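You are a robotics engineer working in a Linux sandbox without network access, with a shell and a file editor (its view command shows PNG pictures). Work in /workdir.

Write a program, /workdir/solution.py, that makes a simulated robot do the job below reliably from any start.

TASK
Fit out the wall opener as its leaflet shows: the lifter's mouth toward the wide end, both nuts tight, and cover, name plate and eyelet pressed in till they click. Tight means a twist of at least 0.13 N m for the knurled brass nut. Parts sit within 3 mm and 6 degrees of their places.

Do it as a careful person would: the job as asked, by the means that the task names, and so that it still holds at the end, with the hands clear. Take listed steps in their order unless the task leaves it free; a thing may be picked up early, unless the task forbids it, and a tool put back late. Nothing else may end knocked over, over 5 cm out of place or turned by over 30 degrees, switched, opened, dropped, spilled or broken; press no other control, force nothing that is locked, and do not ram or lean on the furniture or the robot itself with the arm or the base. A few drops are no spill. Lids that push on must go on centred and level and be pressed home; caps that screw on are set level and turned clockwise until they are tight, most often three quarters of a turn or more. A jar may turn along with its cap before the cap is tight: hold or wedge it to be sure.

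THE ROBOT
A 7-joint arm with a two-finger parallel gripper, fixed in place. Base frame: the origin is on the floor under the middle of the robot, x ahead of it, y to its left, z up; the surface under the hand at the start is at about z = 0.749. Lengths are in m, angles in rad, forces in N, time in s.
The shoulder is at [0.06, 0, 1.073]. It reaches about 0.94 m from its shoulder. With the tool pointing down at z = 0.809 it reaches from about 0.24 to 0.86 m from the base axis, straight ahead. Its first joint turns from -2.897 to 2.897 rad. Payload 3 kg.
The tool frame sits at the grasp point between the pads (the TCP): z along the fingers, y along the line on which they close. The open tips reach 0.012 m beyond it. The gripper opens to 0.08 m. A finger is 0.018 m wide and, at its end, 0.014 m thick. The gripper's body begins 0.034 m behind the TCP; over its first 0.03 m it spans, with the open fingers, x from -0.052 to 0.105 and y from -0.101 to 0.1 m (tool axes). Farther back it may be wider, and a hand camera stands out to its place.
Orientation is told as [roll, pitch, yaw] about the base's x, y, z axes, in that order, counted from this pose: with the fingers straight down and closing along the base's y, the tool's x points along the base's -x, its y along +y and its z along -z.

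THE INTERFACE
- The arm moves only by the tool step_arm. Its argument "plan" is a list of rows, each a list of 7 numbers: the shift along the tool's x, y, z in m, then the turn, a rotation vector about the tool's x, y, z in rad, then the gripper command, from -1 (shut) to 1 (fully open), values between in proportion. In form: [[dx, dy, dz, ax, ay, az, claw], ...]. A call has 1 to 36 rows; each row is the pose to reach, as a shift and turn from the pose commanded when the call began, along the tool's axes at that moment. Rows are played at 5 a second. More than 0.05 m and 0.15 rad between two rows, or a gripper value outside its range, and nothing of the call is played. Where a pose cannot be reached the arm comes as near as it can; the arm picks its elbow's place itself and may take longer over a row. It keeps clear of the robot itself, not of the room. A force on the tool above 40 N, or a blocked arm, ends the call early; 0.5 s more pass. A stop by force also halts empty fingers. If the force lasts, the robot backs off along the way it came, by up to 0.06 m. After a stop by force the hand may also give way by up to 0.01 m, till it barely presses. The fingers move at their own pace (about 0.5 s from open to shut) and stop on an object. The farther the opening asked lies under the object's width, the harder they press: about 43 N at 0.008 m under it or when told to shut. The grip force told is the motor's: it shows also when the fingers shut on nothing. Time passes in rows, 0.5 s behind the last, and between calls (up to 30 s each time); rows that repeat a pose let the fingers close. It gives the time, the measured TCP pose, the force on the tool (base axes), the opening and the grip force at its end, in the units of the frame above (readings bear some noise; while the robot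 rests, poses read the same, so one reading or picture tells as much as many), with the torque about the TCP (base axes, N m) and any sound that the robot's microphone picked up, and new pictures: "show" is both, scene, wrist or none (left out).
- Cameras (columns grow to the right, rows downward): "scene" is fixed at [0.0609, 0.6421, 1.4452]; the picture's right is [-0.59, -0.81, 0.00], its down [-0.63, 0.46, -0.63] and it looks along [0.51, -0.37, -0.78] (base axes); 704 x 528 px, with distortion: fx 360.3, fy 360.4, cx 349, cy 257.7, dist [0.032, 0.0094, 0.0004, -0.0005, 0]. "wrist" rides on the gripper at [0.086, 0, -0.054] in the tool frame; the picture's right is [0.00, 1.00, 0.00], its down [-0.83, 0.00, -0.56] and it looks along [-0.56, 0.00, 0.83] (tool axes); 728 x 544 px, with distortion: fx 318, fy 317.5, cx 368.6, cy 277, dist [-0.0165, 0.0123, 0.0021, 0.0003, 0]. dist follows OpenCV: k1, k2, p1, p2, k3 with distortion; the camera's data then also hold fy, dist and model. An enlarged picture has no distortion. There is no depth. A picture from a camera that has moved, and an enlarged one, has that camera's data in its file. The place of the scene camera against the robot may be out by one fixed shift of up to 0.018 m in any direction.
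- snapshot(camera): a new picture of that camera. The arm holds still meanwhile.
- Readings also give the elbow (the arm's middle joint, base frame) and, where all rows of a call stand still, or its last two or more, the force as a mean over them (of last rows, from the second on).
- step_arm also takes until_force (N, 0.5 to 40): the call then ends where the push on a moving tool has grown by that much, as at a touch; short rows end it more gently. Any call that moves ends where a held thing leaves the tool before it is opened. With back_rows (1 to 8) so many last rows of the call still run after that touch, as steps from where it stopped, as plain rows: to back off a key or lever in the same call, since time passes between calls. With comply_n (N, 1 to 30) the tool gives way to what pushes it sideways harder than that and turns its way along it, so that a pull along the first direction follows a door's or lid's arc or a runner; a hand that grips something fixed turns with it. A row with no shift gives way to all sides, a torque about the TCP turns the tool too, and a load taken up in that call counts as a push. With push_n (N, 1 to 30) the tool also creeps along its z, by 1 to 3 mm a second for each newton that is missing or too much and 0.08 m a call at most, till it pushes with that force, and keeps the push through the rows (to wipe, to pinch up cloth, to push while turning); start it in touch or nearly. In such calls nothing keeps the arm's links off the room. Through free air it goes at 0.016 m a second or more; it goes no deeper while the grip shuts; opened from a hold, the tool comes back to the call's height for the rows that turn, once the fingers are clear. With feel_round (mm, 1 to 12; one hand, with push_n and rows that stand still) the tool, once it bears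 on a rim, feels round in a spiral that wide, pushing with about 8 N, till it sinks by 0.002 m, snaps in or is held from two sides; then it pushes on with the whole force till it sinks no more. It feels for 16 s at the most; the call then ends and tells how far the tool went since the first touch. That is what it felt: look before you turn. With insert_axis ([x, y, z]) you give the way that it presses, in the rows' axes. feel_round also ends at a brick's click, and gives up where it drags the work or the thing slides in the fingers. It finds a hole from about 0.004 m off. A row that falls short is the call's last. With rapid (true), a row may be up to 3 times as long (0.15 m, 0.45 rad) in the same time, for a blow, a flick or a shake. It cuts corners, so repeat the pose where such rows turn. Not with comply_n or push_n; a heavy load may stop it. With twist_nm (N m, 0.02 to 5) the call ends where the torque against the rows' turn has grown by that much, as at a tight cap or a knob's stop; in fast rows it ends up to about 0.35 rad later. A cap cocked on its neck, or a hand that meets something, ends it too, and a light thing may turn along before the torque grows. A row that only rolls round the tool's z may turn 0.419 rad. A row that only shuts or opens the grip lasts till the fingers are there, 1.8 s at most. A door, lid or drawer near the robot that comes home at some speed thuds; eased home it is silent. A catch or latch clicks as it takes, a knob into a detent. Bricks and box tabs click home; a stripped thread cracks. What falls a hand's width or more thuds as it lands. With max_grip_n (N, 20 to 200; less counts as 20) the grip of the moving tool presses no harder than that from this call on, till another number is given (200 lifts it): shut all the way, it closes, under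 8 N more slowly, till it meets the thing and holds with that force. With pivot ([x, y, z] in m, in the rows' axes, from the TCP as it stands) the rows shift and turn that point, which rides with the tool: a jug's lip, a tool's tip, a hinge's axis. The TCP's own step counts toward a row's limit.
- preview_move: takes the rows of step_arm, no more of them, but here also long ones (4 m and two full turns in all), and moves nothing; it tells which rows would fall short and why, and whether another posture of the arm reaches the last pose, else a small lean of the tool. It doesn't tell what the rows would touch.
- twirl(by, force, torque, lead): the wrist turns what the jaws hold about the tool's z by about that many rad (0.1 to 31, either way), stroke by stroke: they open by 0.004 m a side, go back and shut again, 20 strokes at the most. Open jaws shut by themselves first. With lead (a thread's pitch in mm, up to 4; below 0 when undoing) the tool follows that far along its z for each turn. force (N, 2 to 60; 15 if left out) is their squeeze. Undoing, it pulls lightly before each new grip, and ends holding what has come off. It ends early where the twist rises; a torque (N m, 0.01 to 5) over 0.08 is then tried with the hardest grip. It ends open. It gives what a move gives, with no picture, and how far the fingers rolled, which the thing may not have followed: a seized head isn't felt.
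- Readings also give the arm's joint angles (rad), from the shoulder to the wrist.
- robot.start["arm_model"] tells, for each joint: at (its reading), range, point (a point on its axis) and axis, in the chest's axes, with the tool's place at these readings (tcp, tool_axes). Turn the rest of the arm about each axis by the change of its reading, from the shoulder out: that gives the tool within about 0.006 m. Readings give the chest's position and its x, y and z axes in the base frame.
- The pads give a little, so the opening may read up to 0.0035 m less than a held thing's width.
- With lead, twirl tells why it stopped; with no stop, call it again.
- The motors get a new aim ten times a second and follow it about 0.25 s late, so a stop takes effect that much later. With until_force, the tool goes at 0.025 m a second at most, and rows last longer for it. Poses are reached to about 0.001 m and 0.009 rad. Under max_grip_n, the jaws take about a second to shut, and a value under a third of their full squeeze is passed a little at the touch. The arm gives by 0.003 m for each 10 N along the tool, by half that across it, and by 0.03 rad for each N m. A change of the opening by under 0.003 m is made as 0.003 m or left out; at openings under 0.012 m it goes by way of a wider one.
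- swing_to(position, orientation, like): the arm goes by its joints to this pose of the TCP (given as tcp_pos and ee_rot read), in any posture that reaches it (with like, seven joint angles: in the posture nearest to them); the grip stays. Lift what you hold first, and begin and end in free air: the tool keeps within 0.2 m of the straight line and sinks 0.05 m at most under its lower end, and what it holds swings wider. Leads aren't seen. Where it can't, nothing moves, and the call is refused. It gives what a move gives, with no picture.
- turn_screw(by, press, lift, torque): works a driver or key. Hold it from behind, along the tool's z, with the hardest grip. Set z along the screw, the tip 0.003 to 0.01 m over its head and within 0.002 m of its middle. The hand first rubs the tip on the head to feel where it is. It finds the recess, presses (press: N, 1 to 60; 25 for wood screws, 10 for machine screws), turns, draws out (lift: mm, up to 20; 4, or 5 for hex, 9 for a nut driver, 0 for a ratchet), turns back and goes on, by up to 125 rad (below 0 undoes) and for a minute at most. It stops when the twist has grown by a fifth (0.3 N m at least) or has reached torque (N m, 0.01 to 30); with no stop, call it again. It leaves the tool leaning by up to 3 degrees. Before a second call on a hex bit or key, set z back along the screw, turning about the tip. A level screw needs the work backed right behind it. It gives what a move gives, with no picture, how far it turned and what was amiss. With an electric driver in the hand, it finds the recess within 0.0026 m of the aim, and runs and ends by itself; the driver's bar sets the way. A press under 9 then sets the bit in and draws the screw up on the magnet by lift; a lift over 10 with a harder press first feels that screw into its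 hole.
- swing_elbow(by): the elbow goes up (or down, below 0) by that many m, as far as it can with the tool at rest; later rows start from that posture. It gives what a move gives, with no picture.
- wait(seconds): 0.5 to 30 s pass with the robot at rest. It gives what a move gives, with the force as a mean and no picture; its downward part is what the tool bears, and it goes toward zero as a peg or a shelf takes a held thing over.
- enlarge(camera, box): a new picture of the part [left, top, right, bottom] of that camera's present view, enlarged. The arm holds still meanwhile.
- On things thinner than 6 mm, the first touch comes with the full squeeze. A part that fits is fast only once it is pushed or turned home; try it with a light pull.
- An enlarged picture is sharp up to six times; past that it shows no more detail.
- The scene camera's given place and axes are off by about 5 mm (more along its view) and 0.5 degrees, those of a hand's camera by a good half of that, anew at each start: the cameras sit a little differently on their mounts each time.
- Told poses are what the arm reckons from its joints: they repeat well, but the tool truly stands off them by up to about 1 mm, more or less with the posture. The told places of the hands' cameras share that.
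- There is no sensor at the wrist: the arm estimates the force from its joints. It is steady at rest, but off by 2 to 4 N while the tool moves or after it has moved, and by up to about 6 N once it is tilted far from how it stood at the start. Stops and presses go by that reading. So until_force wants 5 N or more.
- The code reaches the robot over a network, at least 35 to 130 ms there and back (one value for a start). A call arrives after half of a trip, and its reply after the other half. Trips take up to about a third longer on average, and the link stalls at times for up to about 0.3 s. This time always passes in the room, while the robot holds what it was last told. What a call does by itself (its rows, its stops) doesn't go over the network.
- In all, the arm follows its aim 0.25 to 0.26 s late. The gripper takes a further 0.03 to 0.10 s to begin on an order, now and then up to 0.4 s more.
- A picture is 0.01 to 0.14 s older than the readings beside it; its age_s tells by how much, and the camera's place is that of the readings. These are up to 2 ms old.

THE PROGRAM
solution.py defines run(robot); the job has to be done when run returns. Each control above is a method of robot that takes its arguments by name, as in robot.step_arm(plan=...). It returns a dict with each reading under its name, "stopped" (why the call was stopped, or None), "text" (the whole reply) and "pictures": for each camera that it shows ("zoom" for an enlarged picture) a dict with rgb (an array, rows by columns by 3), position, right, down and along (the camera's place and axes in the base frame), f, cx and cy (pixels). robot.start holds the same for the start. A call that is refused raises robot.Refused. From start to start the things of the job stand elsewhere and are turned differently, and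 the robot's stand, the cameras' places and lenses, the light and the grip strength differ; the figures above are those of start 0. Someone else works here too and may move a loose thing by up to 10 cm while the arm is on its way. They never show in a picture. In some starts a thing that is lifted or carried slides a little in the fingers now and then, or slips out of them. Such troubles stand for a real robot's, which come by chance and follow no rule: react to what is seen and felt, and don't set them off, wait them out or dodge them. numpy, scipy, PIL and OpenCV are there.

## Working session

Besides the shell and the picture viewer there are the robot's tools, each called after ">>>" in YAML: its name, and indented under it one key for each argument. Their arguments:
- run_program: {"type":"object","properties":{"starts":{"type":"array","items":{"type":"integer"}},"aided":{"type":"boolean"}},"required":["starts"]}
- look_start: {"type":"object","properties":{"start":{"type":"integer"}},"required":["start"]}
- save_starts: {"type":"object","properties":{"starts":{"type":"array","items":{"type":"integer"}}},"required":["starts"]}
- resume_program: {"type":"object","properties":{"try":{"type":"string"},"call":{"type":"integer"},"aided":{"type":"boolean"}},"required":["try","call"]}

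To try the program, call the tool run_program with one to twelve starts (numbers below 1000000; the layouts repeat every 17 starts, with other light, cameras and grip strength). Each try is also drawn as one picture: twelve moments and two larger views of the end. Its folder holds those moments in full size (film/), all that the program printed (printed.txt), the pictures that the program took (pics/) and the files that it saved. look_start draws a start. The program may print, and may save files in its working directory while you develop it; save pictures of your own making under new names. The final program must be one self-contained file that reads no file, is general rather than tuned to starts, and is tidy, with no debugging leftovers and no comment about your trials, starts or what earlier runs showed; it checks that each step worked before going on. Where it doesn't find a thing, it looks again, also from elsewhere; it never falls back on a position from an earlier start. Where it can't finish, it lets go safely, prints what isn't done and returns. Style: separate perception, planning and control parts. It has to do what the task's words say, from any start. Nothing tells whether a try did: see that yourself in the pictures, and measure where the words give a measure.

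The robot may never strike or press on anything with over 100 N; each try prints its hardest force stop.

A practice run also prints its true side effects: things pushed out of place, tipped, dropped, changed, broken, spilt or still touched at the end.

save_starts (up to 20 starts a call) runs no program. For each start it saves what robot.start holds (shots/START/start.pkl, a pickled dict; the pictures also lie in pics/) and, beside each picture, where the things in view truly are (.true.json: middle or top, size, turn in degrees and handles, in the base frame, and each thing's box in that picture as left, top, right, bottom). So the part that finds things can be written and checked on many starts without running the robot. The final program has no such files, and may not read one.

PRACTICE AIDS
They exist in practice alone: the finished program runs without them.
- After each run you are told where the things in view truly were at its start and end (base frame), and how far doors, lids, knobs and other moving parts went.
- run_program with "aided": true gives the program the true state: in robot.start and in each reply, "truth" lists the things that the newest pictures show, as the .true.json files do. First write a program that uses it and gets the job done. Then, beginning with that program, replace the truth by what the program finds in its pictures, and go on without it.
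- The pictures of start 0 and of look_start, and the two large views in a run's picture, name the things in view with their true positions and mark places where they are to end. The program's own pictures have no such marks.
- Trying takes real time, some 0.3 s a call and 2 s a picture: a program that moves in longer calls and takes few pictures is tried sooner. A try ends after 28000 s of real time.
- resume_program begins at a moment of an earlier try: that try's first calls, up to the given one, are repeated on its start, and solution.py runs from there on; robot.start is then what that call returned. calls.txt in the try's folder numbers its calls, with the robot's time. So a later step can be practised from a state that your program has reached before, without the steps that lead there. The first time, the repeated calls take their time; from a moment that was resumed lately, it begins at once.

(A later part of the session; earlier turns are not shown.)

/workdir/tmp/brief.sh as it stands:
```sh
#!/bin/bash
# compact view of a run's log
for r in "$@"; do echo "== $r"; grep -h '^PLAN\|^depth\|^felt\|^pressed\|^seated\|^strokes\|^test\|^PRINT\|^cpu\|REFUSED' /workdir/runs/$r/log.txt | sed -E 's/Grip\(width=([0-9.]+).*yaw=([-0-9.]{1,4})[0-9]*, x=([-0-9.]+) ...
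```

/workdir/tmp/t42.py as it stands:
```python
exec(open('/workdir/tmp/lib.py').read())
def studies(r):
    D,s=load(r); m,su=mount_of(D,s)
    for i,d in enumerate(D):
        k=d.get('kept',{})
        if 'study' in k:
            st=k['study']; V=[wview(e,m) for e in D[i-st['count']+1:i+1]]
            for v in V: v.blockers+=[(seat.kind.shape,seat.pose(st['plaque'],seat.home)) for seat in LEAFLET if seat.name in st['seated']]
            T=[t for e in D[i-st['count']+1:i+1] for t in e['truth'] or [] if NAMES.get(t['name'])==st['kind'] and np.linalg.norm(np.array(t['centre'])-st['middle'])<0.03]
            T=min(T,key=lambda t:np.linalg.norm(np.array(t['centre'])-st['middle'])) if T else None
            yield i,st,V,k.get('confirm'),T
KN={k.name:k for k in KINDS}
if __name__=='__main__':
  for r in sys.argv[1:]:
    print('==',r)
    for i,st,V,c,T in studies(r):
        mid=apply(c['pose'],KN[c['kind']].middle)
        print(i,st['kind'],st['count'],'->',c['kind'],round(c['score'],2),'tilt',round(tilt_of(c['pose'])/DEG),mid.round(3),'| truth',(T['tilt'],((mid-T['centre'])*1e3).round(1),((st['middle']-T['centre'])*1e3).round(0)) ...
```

```bash
cd /workdir; tmp/brief.sh 024_start30 | sed 's/test //g' | cut -c1-330; python tmp/t42.py 024_start30 | head -14
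```

```text
== 024_start30

PLAN magnet True w0.025 yaw0.0 x0.0 y0.0 p0.011 0.0 lean 0;PRINT drop magnet 0.055 -0.089;PRINT Setback: the magnet slipped out of the fingers.;seated [0.1 0.3 2.3 -26.3 35.9 0. ] 0.48 0.49 0.13;
PLAN right magnet w0.025 yaw0.0 x0.0 y0.0 p0.011 15.1 lean -15 36 tilt 83 32;
PLAN magnet True w0.025 yaw0.0 x0.0 y0.0 p0.011 0.0 lean 0;
PLAN magnet True w0.025 yaw0.0 x0.0 y0.0 p0.011 0.0 lean 0;depth -5.9 0;seated [0.3 -0.1 0.3 -7.8 23.2 -0. ] 0.8 0.68 1.0;
PLAN cover True w0.039799999999999995 yaw0.0 x0.0 y0.0 p0.011 0.0 lean 0;PRINT drop cover 0.046 -0.068;PRINT Setback: the cover slipped out of the fingers.;seated [0.3 0. -7.2 10.1 -3.2 -0. ] 0.21 0.7 0.49;
PLAN cover True w0.039799999999999995 yaw0.0 x0.0 y0.0 p0.011 0.0 lean 0;depth -5.2 1;seated [0.1 0. -0. -2.2 0.7 -0. ] 0.92 0.96 1.0;
PLAN name plate True w0.026000000000000002 yaw1.57 x0.0 y0.0 p0.011 1.4 lean 0;PRINT drop name plate 0.11 -0.087;PRINT Setback: the name plate slipped out of the fingers.;seated [0.1 0.5 0. -22.2 10.6 1.5] 0.05 0.05 0.02;
PLAN name plate True w0.06 yaw3.14 x0.003 y0.0 p0.011 1.3 lean 0;depth -4.3 0;pressed 18 784.4 1;seated [-0.4 0.1 -0. 0.5 4.9 3.3] 0.8 0.71 1.0;
PLAN eyelet True w0.024 yaw0.0 x0.0 y0.0 p0.011 1.7 lean -15;PRINT drop eyelet -0.091 -0.09;PRINT Setback: the eyelet slipped out of the fingers.;seated [0. 0. 2.2 -11.9 -14.8 0. ] 0.09 0.06 0.5;
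PLAN right eyelet w0.024 yaw0.0 x0.0 y0.0 p0.011 12.4 lean 8 -33 tilt 59 18;
PLAN eyelet True w0.024 yaw0.0 x0.0 y0.0 p0.011 1.6 lean -15;
PLAN eyelet True w0.024 yaw0.0 x0.0 y0.0 p0.011 1.6 lean -15;depth -0.0 0;felt True -6.1 0;pressed 18 786.3 0;pressed 32 784.7 1;seated [0. -0.1 0.4 1.9 4.6 -0. ] 0.86 0.95 1.0;
PLAN lifter False w0.03 yaw-1.5 x0.0017 y0.0 p0.011 7.8 lean 36;PRINT Setback: the arm was stopped while it carried the lifter.;seated [0. 0.1 5.7 -3.3 16.1 -3.5] 0.06 0.08 0.2;
PLAN lifter True w0.04 yaw3.14 x0.002 y0.0 p0.011 3.1 lean 0;PRINT drop lifter -0.046 -0.095;PRINT Setback: the lifter slipped out of the fingers.;seated [-0.1 0.3 6.1 -13.2 2.4 -1.2] 0.05 0.09 0.27;
PLAN right lifter w0.04 yaw3.14 x-0.005 y0.0 p0.011 61.5 lean -33 50 tilt 160 77;
PLAN lifter True w0.04 yaw3.14 x0.002 y0.0 p0.011 2.1 lean 0;depth -0.4 0;seated [-1. 0.9 -0.2 -3.3 1.7 -0.9] 0.51 0.74 1.0;
PLAN first nut True w0.0206 yaw0.0 x0.0 y0.0 p0.011 0.1 lean 0;PRINT drop first nut -0.005 -0.05;PRINT Setback: the nut slipped out of the fingers.;seated [0.2 -0.3 4.4 16.9 14.1 -0. ] 0.18 0.22 0.35;
PLAN first nut True w0.0206 yaw0.0 x0.0 y0.0 p0.011 0.1 lean 0;
PLAN first nut True w0.0206 yaw0.0 x0.0 y0.0 p0.011 0.1 lean 0;depth 12.9 0;felt True 12.8 0;seated [0.4 -0.1 6.4 -6.8 3.3 0. ] 0.74 0.89 1.0;seated [0.5 0.2 6.7 -14.4 11.4 0. ] 0.76 0.99 1.0;1;2;3;seated [0. 0. -0.1 -7.6 2.9 0. ] 0.66 0.75 1.0;
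PLAN second nut True w0.0206 yaw0.0 x0.0 y0.0 p0.011 0.8 lean 0;
PLAN second nut True w0.0206 yaw0.0 x0.0 y0.0 p0.011 0.8 lean 0;PRINT drop second nut -0.091 -0.089;PRINT Setback: the nut slipped out of the fingers.;seated [0. 0.1 3.4 -4.8 4.4 0. ] 0.0 0.0 0.51;
PLAN second nut True w0.0206 yaw0.0 x0.0 y0.0 p0.011 0.7 lean 0;
PLAN second nut True w0.0206 yaw0.0 x0.0 y0.0 p0.011 0.7 lean 0;depth 12.2 0;felt False 11.6 0;PRINT Setback: the nut and its seat cannot be made out.;PRINT Setback: the plaque is not in sight.;seated [-0.1 0. 10.6 -21.7 -15.1 -0. ] -0.01 0.0 0.73;
PLAN right second nut w0.0206 yaw0.0 x0.0 y0.0 p0.011 12.0 lean 0 8 tilt 5 3;PRINT Setback: the fingers met something beside the nut.;seated [-0.2 -0.1 13.2 -6.4 -8.8 0. ] -0.01 0.14 0.73;
PLAN right second nut w0.0206 yaw0.0 x0.0 y0.0 p0.011 12.0 lean 0 0 tilt 2 2;PRINT Setback: the arm was stopped while it carried the nut.;PRINT Setback: the plaque is not in sight.;seated [0. 0. 9.1 0. 0. 0. ] 0.0 0.0 0.85;PRINT Setback: no nut is in sight.;seated [0. 0. 6.3 0. 0. 0. ] 0.0 0.0 0.88;PRINT Setback: no nut is in si
== 024_start30
19 magnet 4 -> magnet 0.08 tilt 95 [0.584 0.444 0.772] | truth None
23 magnet 4 -> magnet 0.23 tilt 77 [0.564 0.376 0.765] | truth None
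27 magnet 4 -> magnet 0.23 tilt 63 [0.568 0.378 0.766] | truth None
31 magnet 4 -> magnet 0.22 tilt 66 [0.591 0.377 0.769] | truth None
36 magnet 4 -> magnet 0.48 tilt 83 [0.476 0.455 0.753] | truth (97, array([ 0.6, -0.2,  0.7]), array([ 6.,  4., -7.]))
41 magnet 4 -> magnet 0.73 tilt 0 [0.441 0.511 0.746] | truth (180, array([-0.1,  0.4,  1.3]), array([-0., -1.,  0.]))
54 cover 4 -> cover 0.85 tilt 0 [0.512 0.466 0.777] | truth (0, array([-0.1,  1.1, -0.1]), array([ -2.,   1., -11.]))
67 name plate 4 -> name plate 0.16 tilt 74 [0.482 0.394 0.747] | truth None
71 name plate 4 -> name plate 0.65 tilt 0 [0.443 0.419 0.749] | truth (0, array([-0.1, -0.1,  1.7]), array([-1., -2.,  1.]))
86 eyelet 4 -> eyelet 0.82 tilt 59 [0.425 0.586 0.751] | truth (59, array([-0.2,  0.4,  0.9]), array([-2.,  1., -1.]))
91 eyelet 4 -> nut 0.81 tilt 0 [0.375 0.581 0.751] | truth None
95 eyelet 4 -> nut 0.8 tilt 0 [0.328 0.519 0.751] | truth None
101 eyelet 4 -> eyelet 0.73 tilt 0 [0.411 0.54  0.75 ] | truth (0, array([0.4, 0.2, 1.7]), array([-2.,  1.,  1.]))
```

```bash
cd /workdir; n=$(grep -n "^depth 12.2" runs/024_start30/log.txt | cut -d: -f1); sed -n "$((n-14)),$((n+22))p" runs/024_start30/log.txt | cut -c1-330; n=$(grep -n "stopped while it carried the lifter" runs/024_start30/log.txt | cut -d: -f1); echo; sed -n "$((n-10)),$((n+6))p" runs/024_start30/log.txt | cut -c1-330
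```

```text
   #678 step_ 5  1439.3 [0.5013, 0.5949, 0.818] [0.00e+00 1.00e-01 1.08e+02] F [-1.1 -0.2  0.3] Tz 0.05 0.0312 0.0   
   #679 step_ 2 {'max_grip_n': 200} 1440.3 [0.5014, 0.5949, 0.8183] [-1.00e-01  1.00e-01  1.08e+02] F [-1.  -0.2  0.4] Tz 0.05 0.0312 0.1   
   #680 enlarge wrist [272, 232, 459, 372] pic 168
confirm [('eyelet', [0.5005, 0.5922, 0.7578], 0, 0, 0.31, 1.0), ('nut', [0.5013, 0.5952, 0.7578], 0, 0, 0.8, 1.0)]
   #681 step_ 4  1441.9 [0.5012, 0.5958, 0.7973] [-1.00e-01  1.00e-01  1.08e+02] F [-0.5 -0.1  0.6] Tz 0.12 0.0312 0.1   
   #682 step_ 12 {'until_force': 9} 1444.9 [0.5009, 0.596, 0.7773] [-1.00e-01  1.00e-01  1.08e+02] F [-1.  -0.8  0.7] Tz 0.04 0.0312 0.0 [ 0.9  1.   0.   1.3 -0.   0.9 -0.9]  
   #683 step_ 2 {'max_grip_n': 200} 1446.0 [0.5009, 0.596, 0.7771] [-1.00e-01  1.00e-01  1.08e+02] F [-1.  -0.8  0.7] Tz 0.04 0.0198 44.0   
   #684 step_ 11  1449.3 [0.5801, 0.5835, 0.8136] [  0.    0.  125.7] F [-1.   0.4 -0.3] Tz -0.09 0.0198 44.0 [ 0.8  1.1  0.1  1.  -0.1  1.1 -1.3]  
   #685 enlarge wrist [163, 197, 566, 499] pic 169
held firm [-0.9  0.   0.   0.   0.  -0. ] 0.97
held slid [-1.1  0.   0.2  0.   2.1 -0. ] 0.94
follow [ 0.32 -0.3   0.05  0.    0.   -0.78] 0.82
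   #686 step_ 2  1450.5 [0.5797, 0.5846, 0.8136] [  0.    0.  125.7] F [-0.8  0.2 -0.7] Tz -0.08 0.0198 44.3   
   #687 step_ 13 {'until_force': 7} 1453.1 [0.5789, 0.5841, 0.8001] [  0.    0.  125.6] F [-0.7 -0.7  1.4] Tz 0.05 0.0198 43.8 [ 0.8  1.1  0.1  1.  -0.1  1.  -1.3] stopped in row 10: the force on the tool changed by as much as was asked; the commanded po 
depth 12.2 0
   #688 step_ 3 {'push_n': 9, 'feel_round': 3, 'insert_axis': [-0.0, -0.0, 0.9999999999999996]} 1470.2 [0.5786, 0.5835, 0.7995] [  0.4   0.  128.8] F [ 0.6 -0.   7.6] Tz -0.09 0.0192 43.8   {'the tool went since the first touch': '[-0.0006, -0.0008, -0.0008]'}
felt False 11.6 0
   #689 step_ 3  1471.4 [0.5786, 0.5828, 0.8075] [  0.4  -0.2 128.8] F [ 1.8 -1.8 -5. ] Tz -0.08 0.0192 43.9   
   #690 enlarge wrist [162, 195, 567, 498] pic 170
held firm [ 1.6 -0.2  0.  -0.   0.   0. ] 0.59
held slid [-0.  -0.2  1.6  0.  -5.2  0. ] 0.91
follow [ 0.75  0.56 -0.03  0.    0.   -1.74] 0.23
PRINT Setback: the nut and its seat cannot be made out.
   #691 step_ 13  1475.9 [0.4427, 0.6094, 0.794] [ -1.7  -0.2 138. ] F [ 0.9  1.3 -2.7] Tz 0.14 0.0198 43.9 [ 0.9  0.9  0.2  1.5 -0.2  0.8 -1.3] stopped in row 13: the force on the tool passed its limit at 44 N (the readings are from a {'stops so far': '1, the hardest at 44 N'}
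   #692 step_ 20 {'until_force': 6} 1476.6 [0.4428, 0.6103, 0.7989] [ -1.1  -0.3 137.9] F [ 0.   0.5 -0.4] Tz 0.07 0.0195 43.6 [ 0.9  0.9  0.2  1.5 -0.2  0.8 -1.3] stopped in row 1: the force on the tool changed by as much as was asked; the commanded pos {'stops so far': '1, the hardest at 44 N'}
   #693 step_ 2 {'max_grip_n': 200} 1477.8 [0.443, 0.6101, 0.7977] [ -1.1  -0.3 138. ] F [-0.6  0.2  0.8] Tz 0.02 0.0315 0.0   {'stops so far': '1, the hardest at 44 N'}
   #694 step_ 4  1479.1 [0.4429, 0.61, 0.8383] [ -1.1  -0.3 137.9] F [-0.4 -0.4  0.7] Tz 0.0 0.0315 0.0   {'stops so far': '1, the hardest at 44 N'}
   #695 step_ 4  1480.5 [0.4428, 0.6099, 0.8779] [ -1.1  -0.3 137.9] F [ 0.   0.3 -0.8] Tz -0.01 0.0315 0.0   {'stops so far': '1, the hardest at 44 N'}
   #696 step_ 3  1481.7 [0.443, 0.6103, 0.9394] [ -1.1  -0.3 137.9] F [-0.2  0.9 -0.1] Tz 0.08 0.0315 0.1   {'stops so far': '1, the hardest at 44 N'}
   #697 swing 0  1484.2 [0.4786, 0.3342, 1.0255] [ 0.  34.2 38.8] F [-2.   2.1 -0.2] Tz 0.11 0.0315 0.0 [ 0.7  0.4 -0.   1.6  0.   1.7 -0. ]  {'stops so far': '1, the hardest at 44 N'}
   #698 step_ 2 {'max_grip_n': 200} 1485.5 [0.479, 0.3346, 1.0251] [ 0.  34.2 38.9] F [-2.   2.2 -0.1] Tz 0.18 0.0798 0.1   {'stops so far': '1, the hardest at 44 N'}
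   #699 snapshot wrist  pic 171
   #700 step_ 3  1486.8 [0.444, 0.3381, 1.0251] [ 0.  34.1 38.8] F [-0.6  1.3  0. ] Tz 0.03 0.0798 0.0   {'stops so far': '1, the hardest at 44 N'}
   #701 snapshot wrist  pic 172
   #702 step_ 3  1488.1 [0.475, 0.2986, 1.0254] [ 0.  33.7 38.8] F [-1.5  1.4  0.7] Tz 0.09 0.0798 0.1   {'stops so far': '1, the hardest at 44 N'}
   #703 snapshot wrist  pic 173
   #704 swing 0  1493.1 [0.4237, 0.481, 1.0251] [   0.    34.1 -127.3] F [ 0.3 -0.9  0.4] Tz 0.04 0.0798 0.0 [ 0.7  0.1  0.2  2.4 -0.1  0.1 -3.1]  {'stops so far': '1, the hardest at 44 N'}

PLAN lifter False Grip(width=0.03, tips=0.0063, yaw=-1.5707963267948966, x=0.0017, y=0.0, cost=3.0, play=0.011, leans=(inf, -inf)) 7.8 lean 36
   #346 swing 0  692.1 [0.5144, 0.7118, 0.9401] [  0.   36.2 -92.2] F [-1.2 -1.3  0.4] Tz 0.04 0.0801 0.1 [ 1.3  1.  -0.5  1.2  1.1  0.7  2. ]  
   #347 step_ 5  693.6 [0.5148, 0.711, 0.8013] [  0.   36.  -92.6] F [-1.   0.3  0. ] Tz 0.01 0.0801 0.1   
   #348 step_ 2 {'max_grip_n': 200} 694.8 [0.5148, 0.7111, 0.8013] [  0.   36.  -92.6] F [-1.   0.4 -0.1] Tz 0.0 0.0411 0.1   
   #349 enlarge wrist [158, 217, 562, 519] pic 108
confirm [('lifter', [0.5132, 0.7122, 0.74], -2, 0, 0.71, 1.0)]
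   #350 step_ 3  696.4 [0.5145, 0.7119, 0.7884] [  0.   36.  -92.6] F [-1.3 -0.2  1. ] Tz -0.01 0.0411 0.0   
   #351 step_ 15 {'until_force': 9} 700.0 [0.5151, 0.7119, 0.7616] [  0.   36.  -92.6] F [-1.8 -0.8  0.7] Tz 0.02 0.0411 0.1 [ 1.2  1.3 -0.3  1.   1.2  0.6  1.9]  
   #352 step_ 2 {'max_grip_n': 200} 701.1 [0.515, 0.712, 0.7618] [  0.   36.  -92.1] F [-1.9 -0.6  0.7] Tz 0.03 0.0291 43.6   
   #353 step_ 36  707.2 [0.4448, 0.6294, 0.7917] [-0.1 36.1 -6.9] F [-2.5  0.2 -0.8] Tz 0.08 0.0291 44.3 [ 0.9  1.5 -0.2  0.4  0.7  1.7  0.9]  {'out of reach, approached as far as the arm can': 'row 23 (row 23: the arm is stretched; short by 0.001 m and 0'}
PRINT Setback: the arm was stopped while it carried the lifter.
   #354 step_ 9  711.2 [0.446, 0.5737, 0.7743] [-0.1 35.9 -0.3] F [-3.3  0.4 -0.3] Tz -0.03 0.0291 43.9 [ 0.9  1.2 -0.1  1.   0.6  1.5  0.7]  
   #355 step_ 9 {'until_force': 6} 713.6 [0.4458, 0.5742, 0.7616] [ 0.  35.9 -0.3] F [-3.8  0.4  3.7] Tz 0.02 0.0291 43.7 [ 0.9  1.2 -0.1  1.   0.6  1.5  0.6]  
   #356 step_ 2  714.5 [0.4457, 0.5741, 0.7621] [-0.2 35.9 -0.4] F [-3.   1.4  0. ] Tz -0.01 0.0291 43.8   
   #357 step_ 2 {'max_grip_n': 200} 715.7 [0.4457, 0.5741, 0.7621] [-0.2 35.9 -0.3] F [-3.   1.4  1. ] Tz 0.0 0.0411 0.1   
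   #358 step_ 4  717.0 [0.4453, 0.5739, 0.8017] [-0.2 35.9 -0.4] F [-2.2  0.   0.8] Tz -0.05 0.0411 0.1   
   #359 step_ 4  718.4 [0.4455, 0.5741, 0.8425] [-0.2 35.9 -0.3] F [-2.2  0.4  0.3] Tz 0.02 0.0411 0.0   
```

```bash
cd /workdir; grep -h "^follow" runs/02[234]*/log.txt | awk '{print $NF}' | sort -n | awk '{a[NR]=$1} END{print NR; for(i=1;i<=25;i++) printf "%s ", a[i]; print ""; print a[int(NR/20)], a[int(NR/2)]}';  tmp/brief.sh 024_start22 | sed 's/test //g' | cut -c1-230; python tmp/t42.py 024_start22 | grep -v None | head -24
```

```text
376
0.0 0.0 0.0 0.12 0.23 0.26 0.28 0.28 0.3 0.31 0.32 0.33 0.36 0.47 0.53 0.53 0.54 0.55 0.55 0.55 0.56 0.56 0.57 0.57 0.59 
0.55 0.79
== 024_start22

PLAN magnet True w0.025 yaw0.0 x0.0 y0.0 p0.011 0.0 lean 0;PRINT Setback: the magnet slipped out of the fingers.;seated [0.3 -0.3 6. 13.7 46.1 0. ] 0.46 0.48 0.13;
PLAN right magnet w0.025 yaw0.0 x0.0 y0.0 p0.011 11.9 lean 0 0 tilt 1 1;PRINT Setback: no magnet is in sight.;seated [0.1 0.1 3.7 16.9 33.6 0. ] 0.41 0.4 0.12;
PLAN right magnet w0.025 yaw0.0 x0.0 y0.0 p0.011 11.9 lean 0 0 tilt 0 0;
PLAN right magnet w0.025 yaw0.0 x0.0 y0.0 p0.011 11.9 lean 0 0 tilt 0 0;
PLAN right magnet w0.025 yaw0.0 x0.0 y0.0 p0.011 11.9 lean 0 0 tilt 0 0;
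PLAN right magnet w0.025 yaw0.0 x0.0 y0.0 p0.011 11.9 lean 0 0 tilt 0 0;
PLAN right magnet w0.025 yaw0.0 x0.0 y0.0 p0.011 11.9 lean 0 0 tilt 0 0;PRINT Setback: no grip was found that can seat the magnet.;seated [0.1 0.1 3.6 10.2 41.5 -0. ] 0.41 0.4 0.12;
PLAN right magnet w0.025 yaw0.0 x0.0 y0.0 p0.011 11.9 lean 0 0 tilt 0 0;PRINT Setback: the magnet slipped out of the fingers.;seated [0.1 -0. 3.5 12. 33. -0. ] 0.38 0.36 0.13;
PLAN right magnet w0.025 yaw0.0 x0.0 y0.0 p0.011 11.9 lean 0 0 tilt 0 0;
PLAN right magnet w0.025 yaw0.0 x0.0 y0.0 p0.011 11.9 lean 0 0 tilt 0 0;
PLAN right magnet w0.025 yaw0.0 x0.0 y0.0 p0.011 11.9 lean 0 0 tilt 0 0;
PLAN right magnet w0.025 yaw0.0 x0.0 y0.0 p0.011 11.9 lean 0 0 tilt 0 0;PRINT Setback: no magnet is in sight.;seated [0. 0.1 5.3 -26.2 23.7 0. ] 0.46 0.42 0.15;PRINT Setback: no magnet is in sight.;seated [0.3 -0.4 5.6 16. 52.3 -0
PLAN right magnet w0.025 yaw0.0 x0.0 y0.0 p0.011 11.9 lean 0 0 tilt 0 0;
PLAN right magnet w0.025 yaw0.0 x0.0 y0.0 p0.011 11.9 lean 0 0 tilt 0 0;
PLAN right magnet w0.025 yaw0.0 x0.0 y0.0 p0.011 11.9 lean 0 0 tilt 0 0;
PLAN right magnet w0.025 yaw0.0 x0.0 y0.0 p0.011 11.9 lean 0 0 tilt 0 0;
PLAN right magnet w0.025 yaw0.0 x0.0 y0.0 p0.011 11.9 lean 0 0 tilt 0 0;PRINT Setback: no grip was found that can seat the magnet.;seated [0.2 0.1 4.9 -16.3 52.6 0. ] 0.42 0.4 0.12;
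PLAN right magnet w0.025 yaw0.0 x0.0 y0.0 p0.011 11.9 lean 0 0 tilt 0 0;PRINT Setback: no magnet is in sight.;PRINT Not done: magnet, cover, name plate, eyelet, lifter, first nut, second nut.;cpu 419.847087364;
== 024_start22
24 magnet 4 -> magnet 0.73 tilt 1 [0.369 0.419 0.763] | truth (0, array([-0.4, -0.2,  1.3]), array([ -1.,  -2., -20.]))
84 magnet 4 -> magnet 0.74 tilt 0 [0.395 0.51  0.746] | truth (0, array([-0.1, -0.1,  1. ]), array([ 3., -0., -4.]))
112 magnet 4 -> magnet 0.76 tilt 0 [0.395 0.574 0.746] | truth (0, array([-1. , -0.1,  1.1]), array([-2., -1., -4.]))
138 magnet 4 -> magnet 0.75 tilt 0 [0.395 0.513 0.746] | truth (0, array([-0.3,  0.4,  1. ]), array([-2.,  1., -4.]))
164 magnet 4 -> magnet 0.7 tilt 0 [0.395 0.573 0.746] | truth (0, array([-1.2,  0.2,  0.8]), array([-2., -0., -4.]))
191 magnet 4 -> magnet 0.75 tilt 0 [0.395 0.514 0.746] | truth (0, array([-0.8, -0.2,  1.1]), array([-3.,  2., -4.]))
197 magnet 4 -> magnet 0.74 tilt 0 [0.394 0.453 0.746] | truth (0, array([0.1, 0. , 0.6]), array([ 0., -2., -3.]))
220 magnet 4 -> magnet 0.73 tilt 0 [0.389 0.476 0.746] | truth (0, array([ 0.6, -0.1,  0.9]), array([-1., -0., -3.]))
230 magnet 4 -> magnet 0.73 tilt 0 [0.395 0.544 0.746] | truth (0, array([-0.9, -0.2,  1.3]), array([ 2., -0., -3.]))
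257 magnet 4 -> magnet 0.73 tilt 0 [0.394 0.485 0.746] | truth (0, array([-0.1, -0.3,  0.8]), array([-1.,  1., -3.]))
279 magnet 4 -> magnet 0.76 tilt 0 [0.359 0.454 0.746] | truth (0, array([ 0.1, -0.7,  1.1]), array([-1., -0., -3.]))
400 magnet 4 -> magnet 0.74 tilt 0 [0.395 0.514 0.746] | truth (0, array([-0.4, -0.2,  0.7]), array([-2.,  1., -3.]))
426 magnet 4 -> magnet 0.74 tilt 0 [0.394 0.573 0.746] | truth (0, array([-0.8,  0.3,  0.9]), array([-1., -1., -3.]))
452 magnet 4 -> magnet 0.73 tilt 0 [0.394 0.514 0.746] | truth (0, array([-0.5,  0.6,  0.9]), array([-2.,  2., -3.]))
474 magnet 4 -> magnet 0.74 tilt 0 [0.395 0.453 0.745] | truth (0, array([ 0.7, -0.3,  0.4]), array([ 0.,  1., -3.]))
499 magnet 4 -> magnet 0.76 tilt 0 [0.394 0.514 0.746] | truth (0, array([-0.7, -0.1,  1. ]), array([-2.,  1., -3.]))
514 magnet 4 -> magnet 0.7 tilt 0 [0.394 0.574 0.746] | truth (0, array([-0.6, -0.1,  0.9]), array([ 1., -0., -3.]))
```

```bash
cd /workdir; grep -n "^plaque\|^mount\|^guess" runs/024_start22/log.txt | head; grep -n "^follow" runs/024_start22/log.txt | head -5; grep -n "stops so far" runs/024_start22/log.txt | head -2 | cut -c1-330; sed -n 28,48p runs/024_start22/log.txt | cut -c1-260; for f in runs/02[234]*/log.txt; do grep -H "^follow" $f | awk '$NF<0.5' | head -3; done | cut -c1-150
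```

```text
2:guess [(0.72, [0.536, 0.508, 0.77], -88)]
5:mount [ 1.7 -1.1 -2.8] 0.74
8:mount [ 1.7 -1.1 -2.8] 0.74
11:mount [ 1.7 -1.1 -2.8] 0.74
30:plaque [0.53   0.5103 0.7655] -89.79 0.58
232:plaque [0.5307 0.5107 0.7648] -89.65 0.51
1525:plaque [0.5301 0.5109 0.7654] -89.79 0.58
2463:plaque [0.53   0.511  0.7661] -89.81 0.57
64:follow [ -1.37  -0.48   0.59   0.     0.   -11.61] 0.3
240:follow [ -1.23  -1.01   0.48   0.     0.   -18.41] 0.31
907:follow [ 0.13 -0.11  0.16  0.    0.    0.67] 0.36
949:follow [-0.42  0.22  0.12  0.    0.   -0.79] 0.32
1533:follow [ -1.2   -0.38   0.27   0.     0.   -13.93] 0.26
939:   #491 step_ 8 {'until_force': 9} 1055.8 [0.3938, 0.4532, 0.7525] [-1.000e-01  1.000e-01 -1.201e+02] F [ 1.3 -0.8  0.2] Tz 0.11 0.0357 0.0 [ 0.9  0.6  0.   2.1 -0.1  0.4 -3.2] stopped in row 8: the force on the tool passed its limit at 40 N (the readings are from af {'stops so far': '1, the hardest at 40 N'}
940:   #492 step_ 2 {'max_grip_n': 200} 1056.9 [0.3938, 0.4532, 0.7524] [-1.000e-01  1.000e-01 -1.201e+02] F [ 1.3 -0.7  0.3] Tz 0.11 0.0232 36.5   {'stops so far': '1, the hardest at 40 N'}
   #24 step_ 3  31.4 [0.4106, 0.6364, 1.025] [  -0.3   33.9 -117.2] F [0.2 1.3 0.7] Tz -0.01 0.0802 0.1   
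   #25 snapshot wrist  pic 12
plaque [0.53   0.5103 0.7655] -89.79 0.58
seen [('eyelet', [0.387, 0.466, 0.737], 0.91), ('cover', [0.308, 0.348, 0.737], 0.82), ('lifter', [0.301, 0.521, 0.737], 0.82), ('name plate', [0.35, 0.628, 0.737], 0.7), ('nut', [0.394, 0.369, 0.737], 0.67), ('magnet', [0.305, 0.407, 0.737], 0.64), ('nut', [0
seen [('eyelet', [0.387, 0.464, 0.737], 0.89), ('lifter', [0.302, 0.519, 0.737], 0.8), ('nut', [0.366, 0.411, 0.737], 0.75), ('name plate', [0.35, 0.627, 0.737], 0.62), ('magnet', [0.549, 0.637, 0.766], 0.37)]
seen [('lifter', [0.303, 0.519, 0.737], 0.86), ('eyelet', [0.388, 0.464, 0.737], 0.83), ('name plate', [0.351, 0.626, 0.737], 0.82), ('nut', [0.366, 0.411, 0.737], 0.76), ('cover', [0.308, 0.347, 0.737], 0.74), ('nut', [0.395, 0.367, 0.737], 0.66), ('nut', [0.
   #26 swing 0  45.7 [0.5238, 0.6067, 1.0491] [ 1.000e-01  3.380e+01 -1.273e+02] F [1.  2.6 0.6] Tz -0.07 0.0802 0.0 [ 0.9  0.5  0.1  1.7 -0.1  0.4 -3.1]  
   #27 snapshot wrist  pic 13
seen [('eyelet', [0.386, 0.465, 0.737], 0.8), ('lifter', [0.301, 0.52, 0.737], 0.78), ('nut', [0.393, 0.367, 0.737], 0.71), ('nut', [0.365, 0.412, 0.737], 0.69), ('name plate', [0.351, 0.627, 0.737], 0.65)]
   #28 swing 0  52.6 [0.4521, 0.3341, 1.0205] [-0.1 33.9 40.8] F [ 0.4 -0.1 -0.2] Tz 0.08 0.0802 0.0 [ 0.7  0.3  0.   1.7 -0.   1.7 -0. ]  
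   #29 snapshot wrist  pic 14
seen [('lifter', [0.303, 0.519, 0.737], 0.82), ('name plate', [0.351, 0.626, 0.737], 0.82), ('eyelet', [0.388, 0.464, 0.737], 0.81), ('cover', [0.309, 0.346, 0.737], 0.72), ('nut', [0.367, 0.411, 0.737], 0.71), ('nut', [0.395, 0.367, 0.737], 0.62), ('nut', [0.
   #30 enlarge wrist [478, 263, 600, 354] pic 15
confirm [('magnet', [0.3187, 0.4853, 0.7367], 0, 0, 0.38, 1.0)]
   #31 swing 0  59.7 [0.3963, 0.4784, 1.0207] [  -0.3   34.1 -125.5] F [0.9 2.2 0.9] Tz 0.0 0.0802 0.0 [ 0.8  0.   0.1  2.4 -0.   0.1 -3.1]  
   #32 snapshot wrist  pic 16
seen [('cover', [0.308, 0.349, 0.737], 0.9), ('eyelet', [0.387, 0.466, 0.737], 0.87), ('lifter', [0.301, 0.522, 0.737], 0.81), ('name plate', [0.35, 0.629, 0.737], 0.7), ('nut', [0.394, 0.37, 0.737], 0.67), ('magnet', [0.305, 0.408, 0.737], 0.61), ('nut', [0.3
   #33 enlarge wrist [279, 359, 401, 450] pic 17
confirm [('magnet', [0.3042, 0.4062, 0.7367], 0, 0, 0.6, 1.0)]
PLAN magnet True Grip(width=0.025, tips=0.0058, yaw=0.0, x=0.0, y=0.0, cost=0.0, play=0.011, leans=(-0.17453292519943295, 0.17453292519943295)) 0.0 lean 0
   #34 swing 0  66.6 [0.3045, 0.4067, 0.9369] [ 1.00e-01 -3.00e-01  1.14e+02] F [ 1.  -0.3  0.2] Tz 0.0 0.0802 0.0 [ 0.9 -0.   0.2  2.5  0.   0.7 -1. ]  
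runs/024_start22/log.txt:follow [ -1.37  -0.48   0.59   0.     0.   -11.61] 0.3
runs/024_start22/log.txt:follow [ -1.23  -1.01   0.48   0.     0.   -18.41] 0.31
runs/024_start22/log.txt:follow [ 0.13 -0.11  0.16  0.    0.    0.67] 0.36
runs/024_start30/log.txt:follow [-0.23 -0.56 -0.16  0.    0.    2.14] 0.47
runs/024_start30/log.txt:follow [ 0.75  0.56 -0.03  0.    0.   -1.74] 0.23
runs/024_start30/log.txt:follow [0. 0. 0. 0. 0. 0.] 0.0
```

```bash
cd /workdir; for f in runs/02[0234]*/log.txt; do echo "$(basename $(dirname $f)) $(grep -h '^mount' $f | tail -1) $(grep -h '^plaque' $f | head -1) $(grep -h '^follow' $f | awk '{s+=$NF} END{if(NR) print s/NR}')"; done
```

```text
020_start0 mount [0.3 3.5 3.1] 0.99 plaque [0.5301 0.4599 0.767 ] -89.96 0.8 0.779048
020_start13 mount [ 0.2 -2.9 -1. ] 0.74 plaque [0.5792 0.512  0.7687] -89.71 0.7 0.721429
020_start2 mount [-0.6 -2.3 -4. ] 0.99 plaque [0.5304 0.4601 0.769 ] -90.06 0.73 0.811053
020_start3 mount [-2.9 -0.3  2.5] 1.0 plaque [0.6302 0.4623 0.7692] -89.98 0.66 0.813333
020_start6 mount [ 1.6  1.2 -5. ] 0.89 plaque [0.6286 0.4603 0.77  ] -90.22 0.66 0.806842
020_start7 mount [-1.2  1.5 -1.4] 0.75 plaque [0.5806 0.5611 0.7693] -89.67 0.57 0.7872
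022_start12 mount [-2.2 -1.9  0.4] 1.0 plaque [0.4403 0.6296 0.7679] 0.25 0.65 0.820313
022_start13 mount [ 0.2 -2.9 -1. ] 0.74 plaque [0.5795 0.5114 0.768 ] -89.66 0.68 0.73125
022_start3 mount [-2.9 -0.3  2.5] 1.0 plaque [0.6299 0.4619 0.7686] -90.07 0.69 0.75
022_start35 mount [1.5 2.6 0.7] 0.99 plaque [0.5297 0.41   0.7692] -89.69 0.85 0.84
022_start38 mount [ 2.1  1.5 -1.4] 0.95 plaque [0.6132 0.5594 0.7683] -44.86 0.73 
022_start42 mount [2.2 0.5 1.6] 0.97 plaque [0.6297 0.5599 0.7683] -90.1 0.63 0.798889
022_start43 mount [-0.6  4.1  2.4] 1.0 plaque [0.5283 0.4604 0.7686] -89.94 0.62 0.82625
022_start44 mount [0.9 0.8 1.1] 0.74 plaque [0.5788 0.5099 0.7722] -90.05 0.75 
022_start45 mount [ 0.5  2.4 -0.1] 1.0 plaque [0.6297 0.4605 0.7685] -89.78 0.84 0.836
022_start48 mount [-0.1  0.2  1.8] 0.75 plaque [0.5295 0.4586 0.7707] -90.09 0.73 0.76125
022_start49 mount [-2.4  1.5  0.2] 0.77 plaque [0.388  0.6815 0.768 ] 0.43 0.53 0.735789
022_start50 mount [ 1. -0. -2.] 0.97 plaque [0.5815 0.5116 0.7707] -89.98 0.53 0.711053
023_start1 mount [0.8 2.7 1. ] 0.93 plaque [0.5295 0.4097 0.7679] -90.03 0.72 0.7004
023_start12 mount [-2.2 -1.9  0.4] 1.0 plaque [0.4408 0.6297 0.7691] -0.02 0.68 0.775
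023_start5 mount [ 4.5 -1.  -3.2] 0.74 plaque [0.5292 0.5089 0.7687] -90.4 0.52 0.82
023_start9 mount [-1.8 -3.1 -0.4] 0.97 plaque [0.5291 0.4593 0.7685] -90.07 0.64 0.8525
024_start18 mount [-1.5  1.   0.3] 0.94 plaque [0.5298 0.4109 0.769 ] -90.01 0.79 0.815
024_start21 mount [0.7 0.4 2.5] 0.97 plaque [0.615  0.5609 0.7689] -44.88 0.86 0.760294
024_start22 mount [ 1.7 -1.1 -2.8] 0.74 plaque [0.53   0.5103 0.7655] -89.79 0.58 0.305
024_start26 mount [ 3.6 -1.9 -1.3] 1.0 plaque [0.5297 0.4598 0.7699] -89.95 0.88 0.797407
024_start27 mount [ 2.  -0.2 -5.8] 0.97 plaque [0.5804 0.511  0.7699] -89.97 0.71 0.794242
024_start30 mount [ 0.9 -1.  -1.3] 0.97 plaque [0.5793 0.5098 0.7694] -90.05 0.52 0.653571
```

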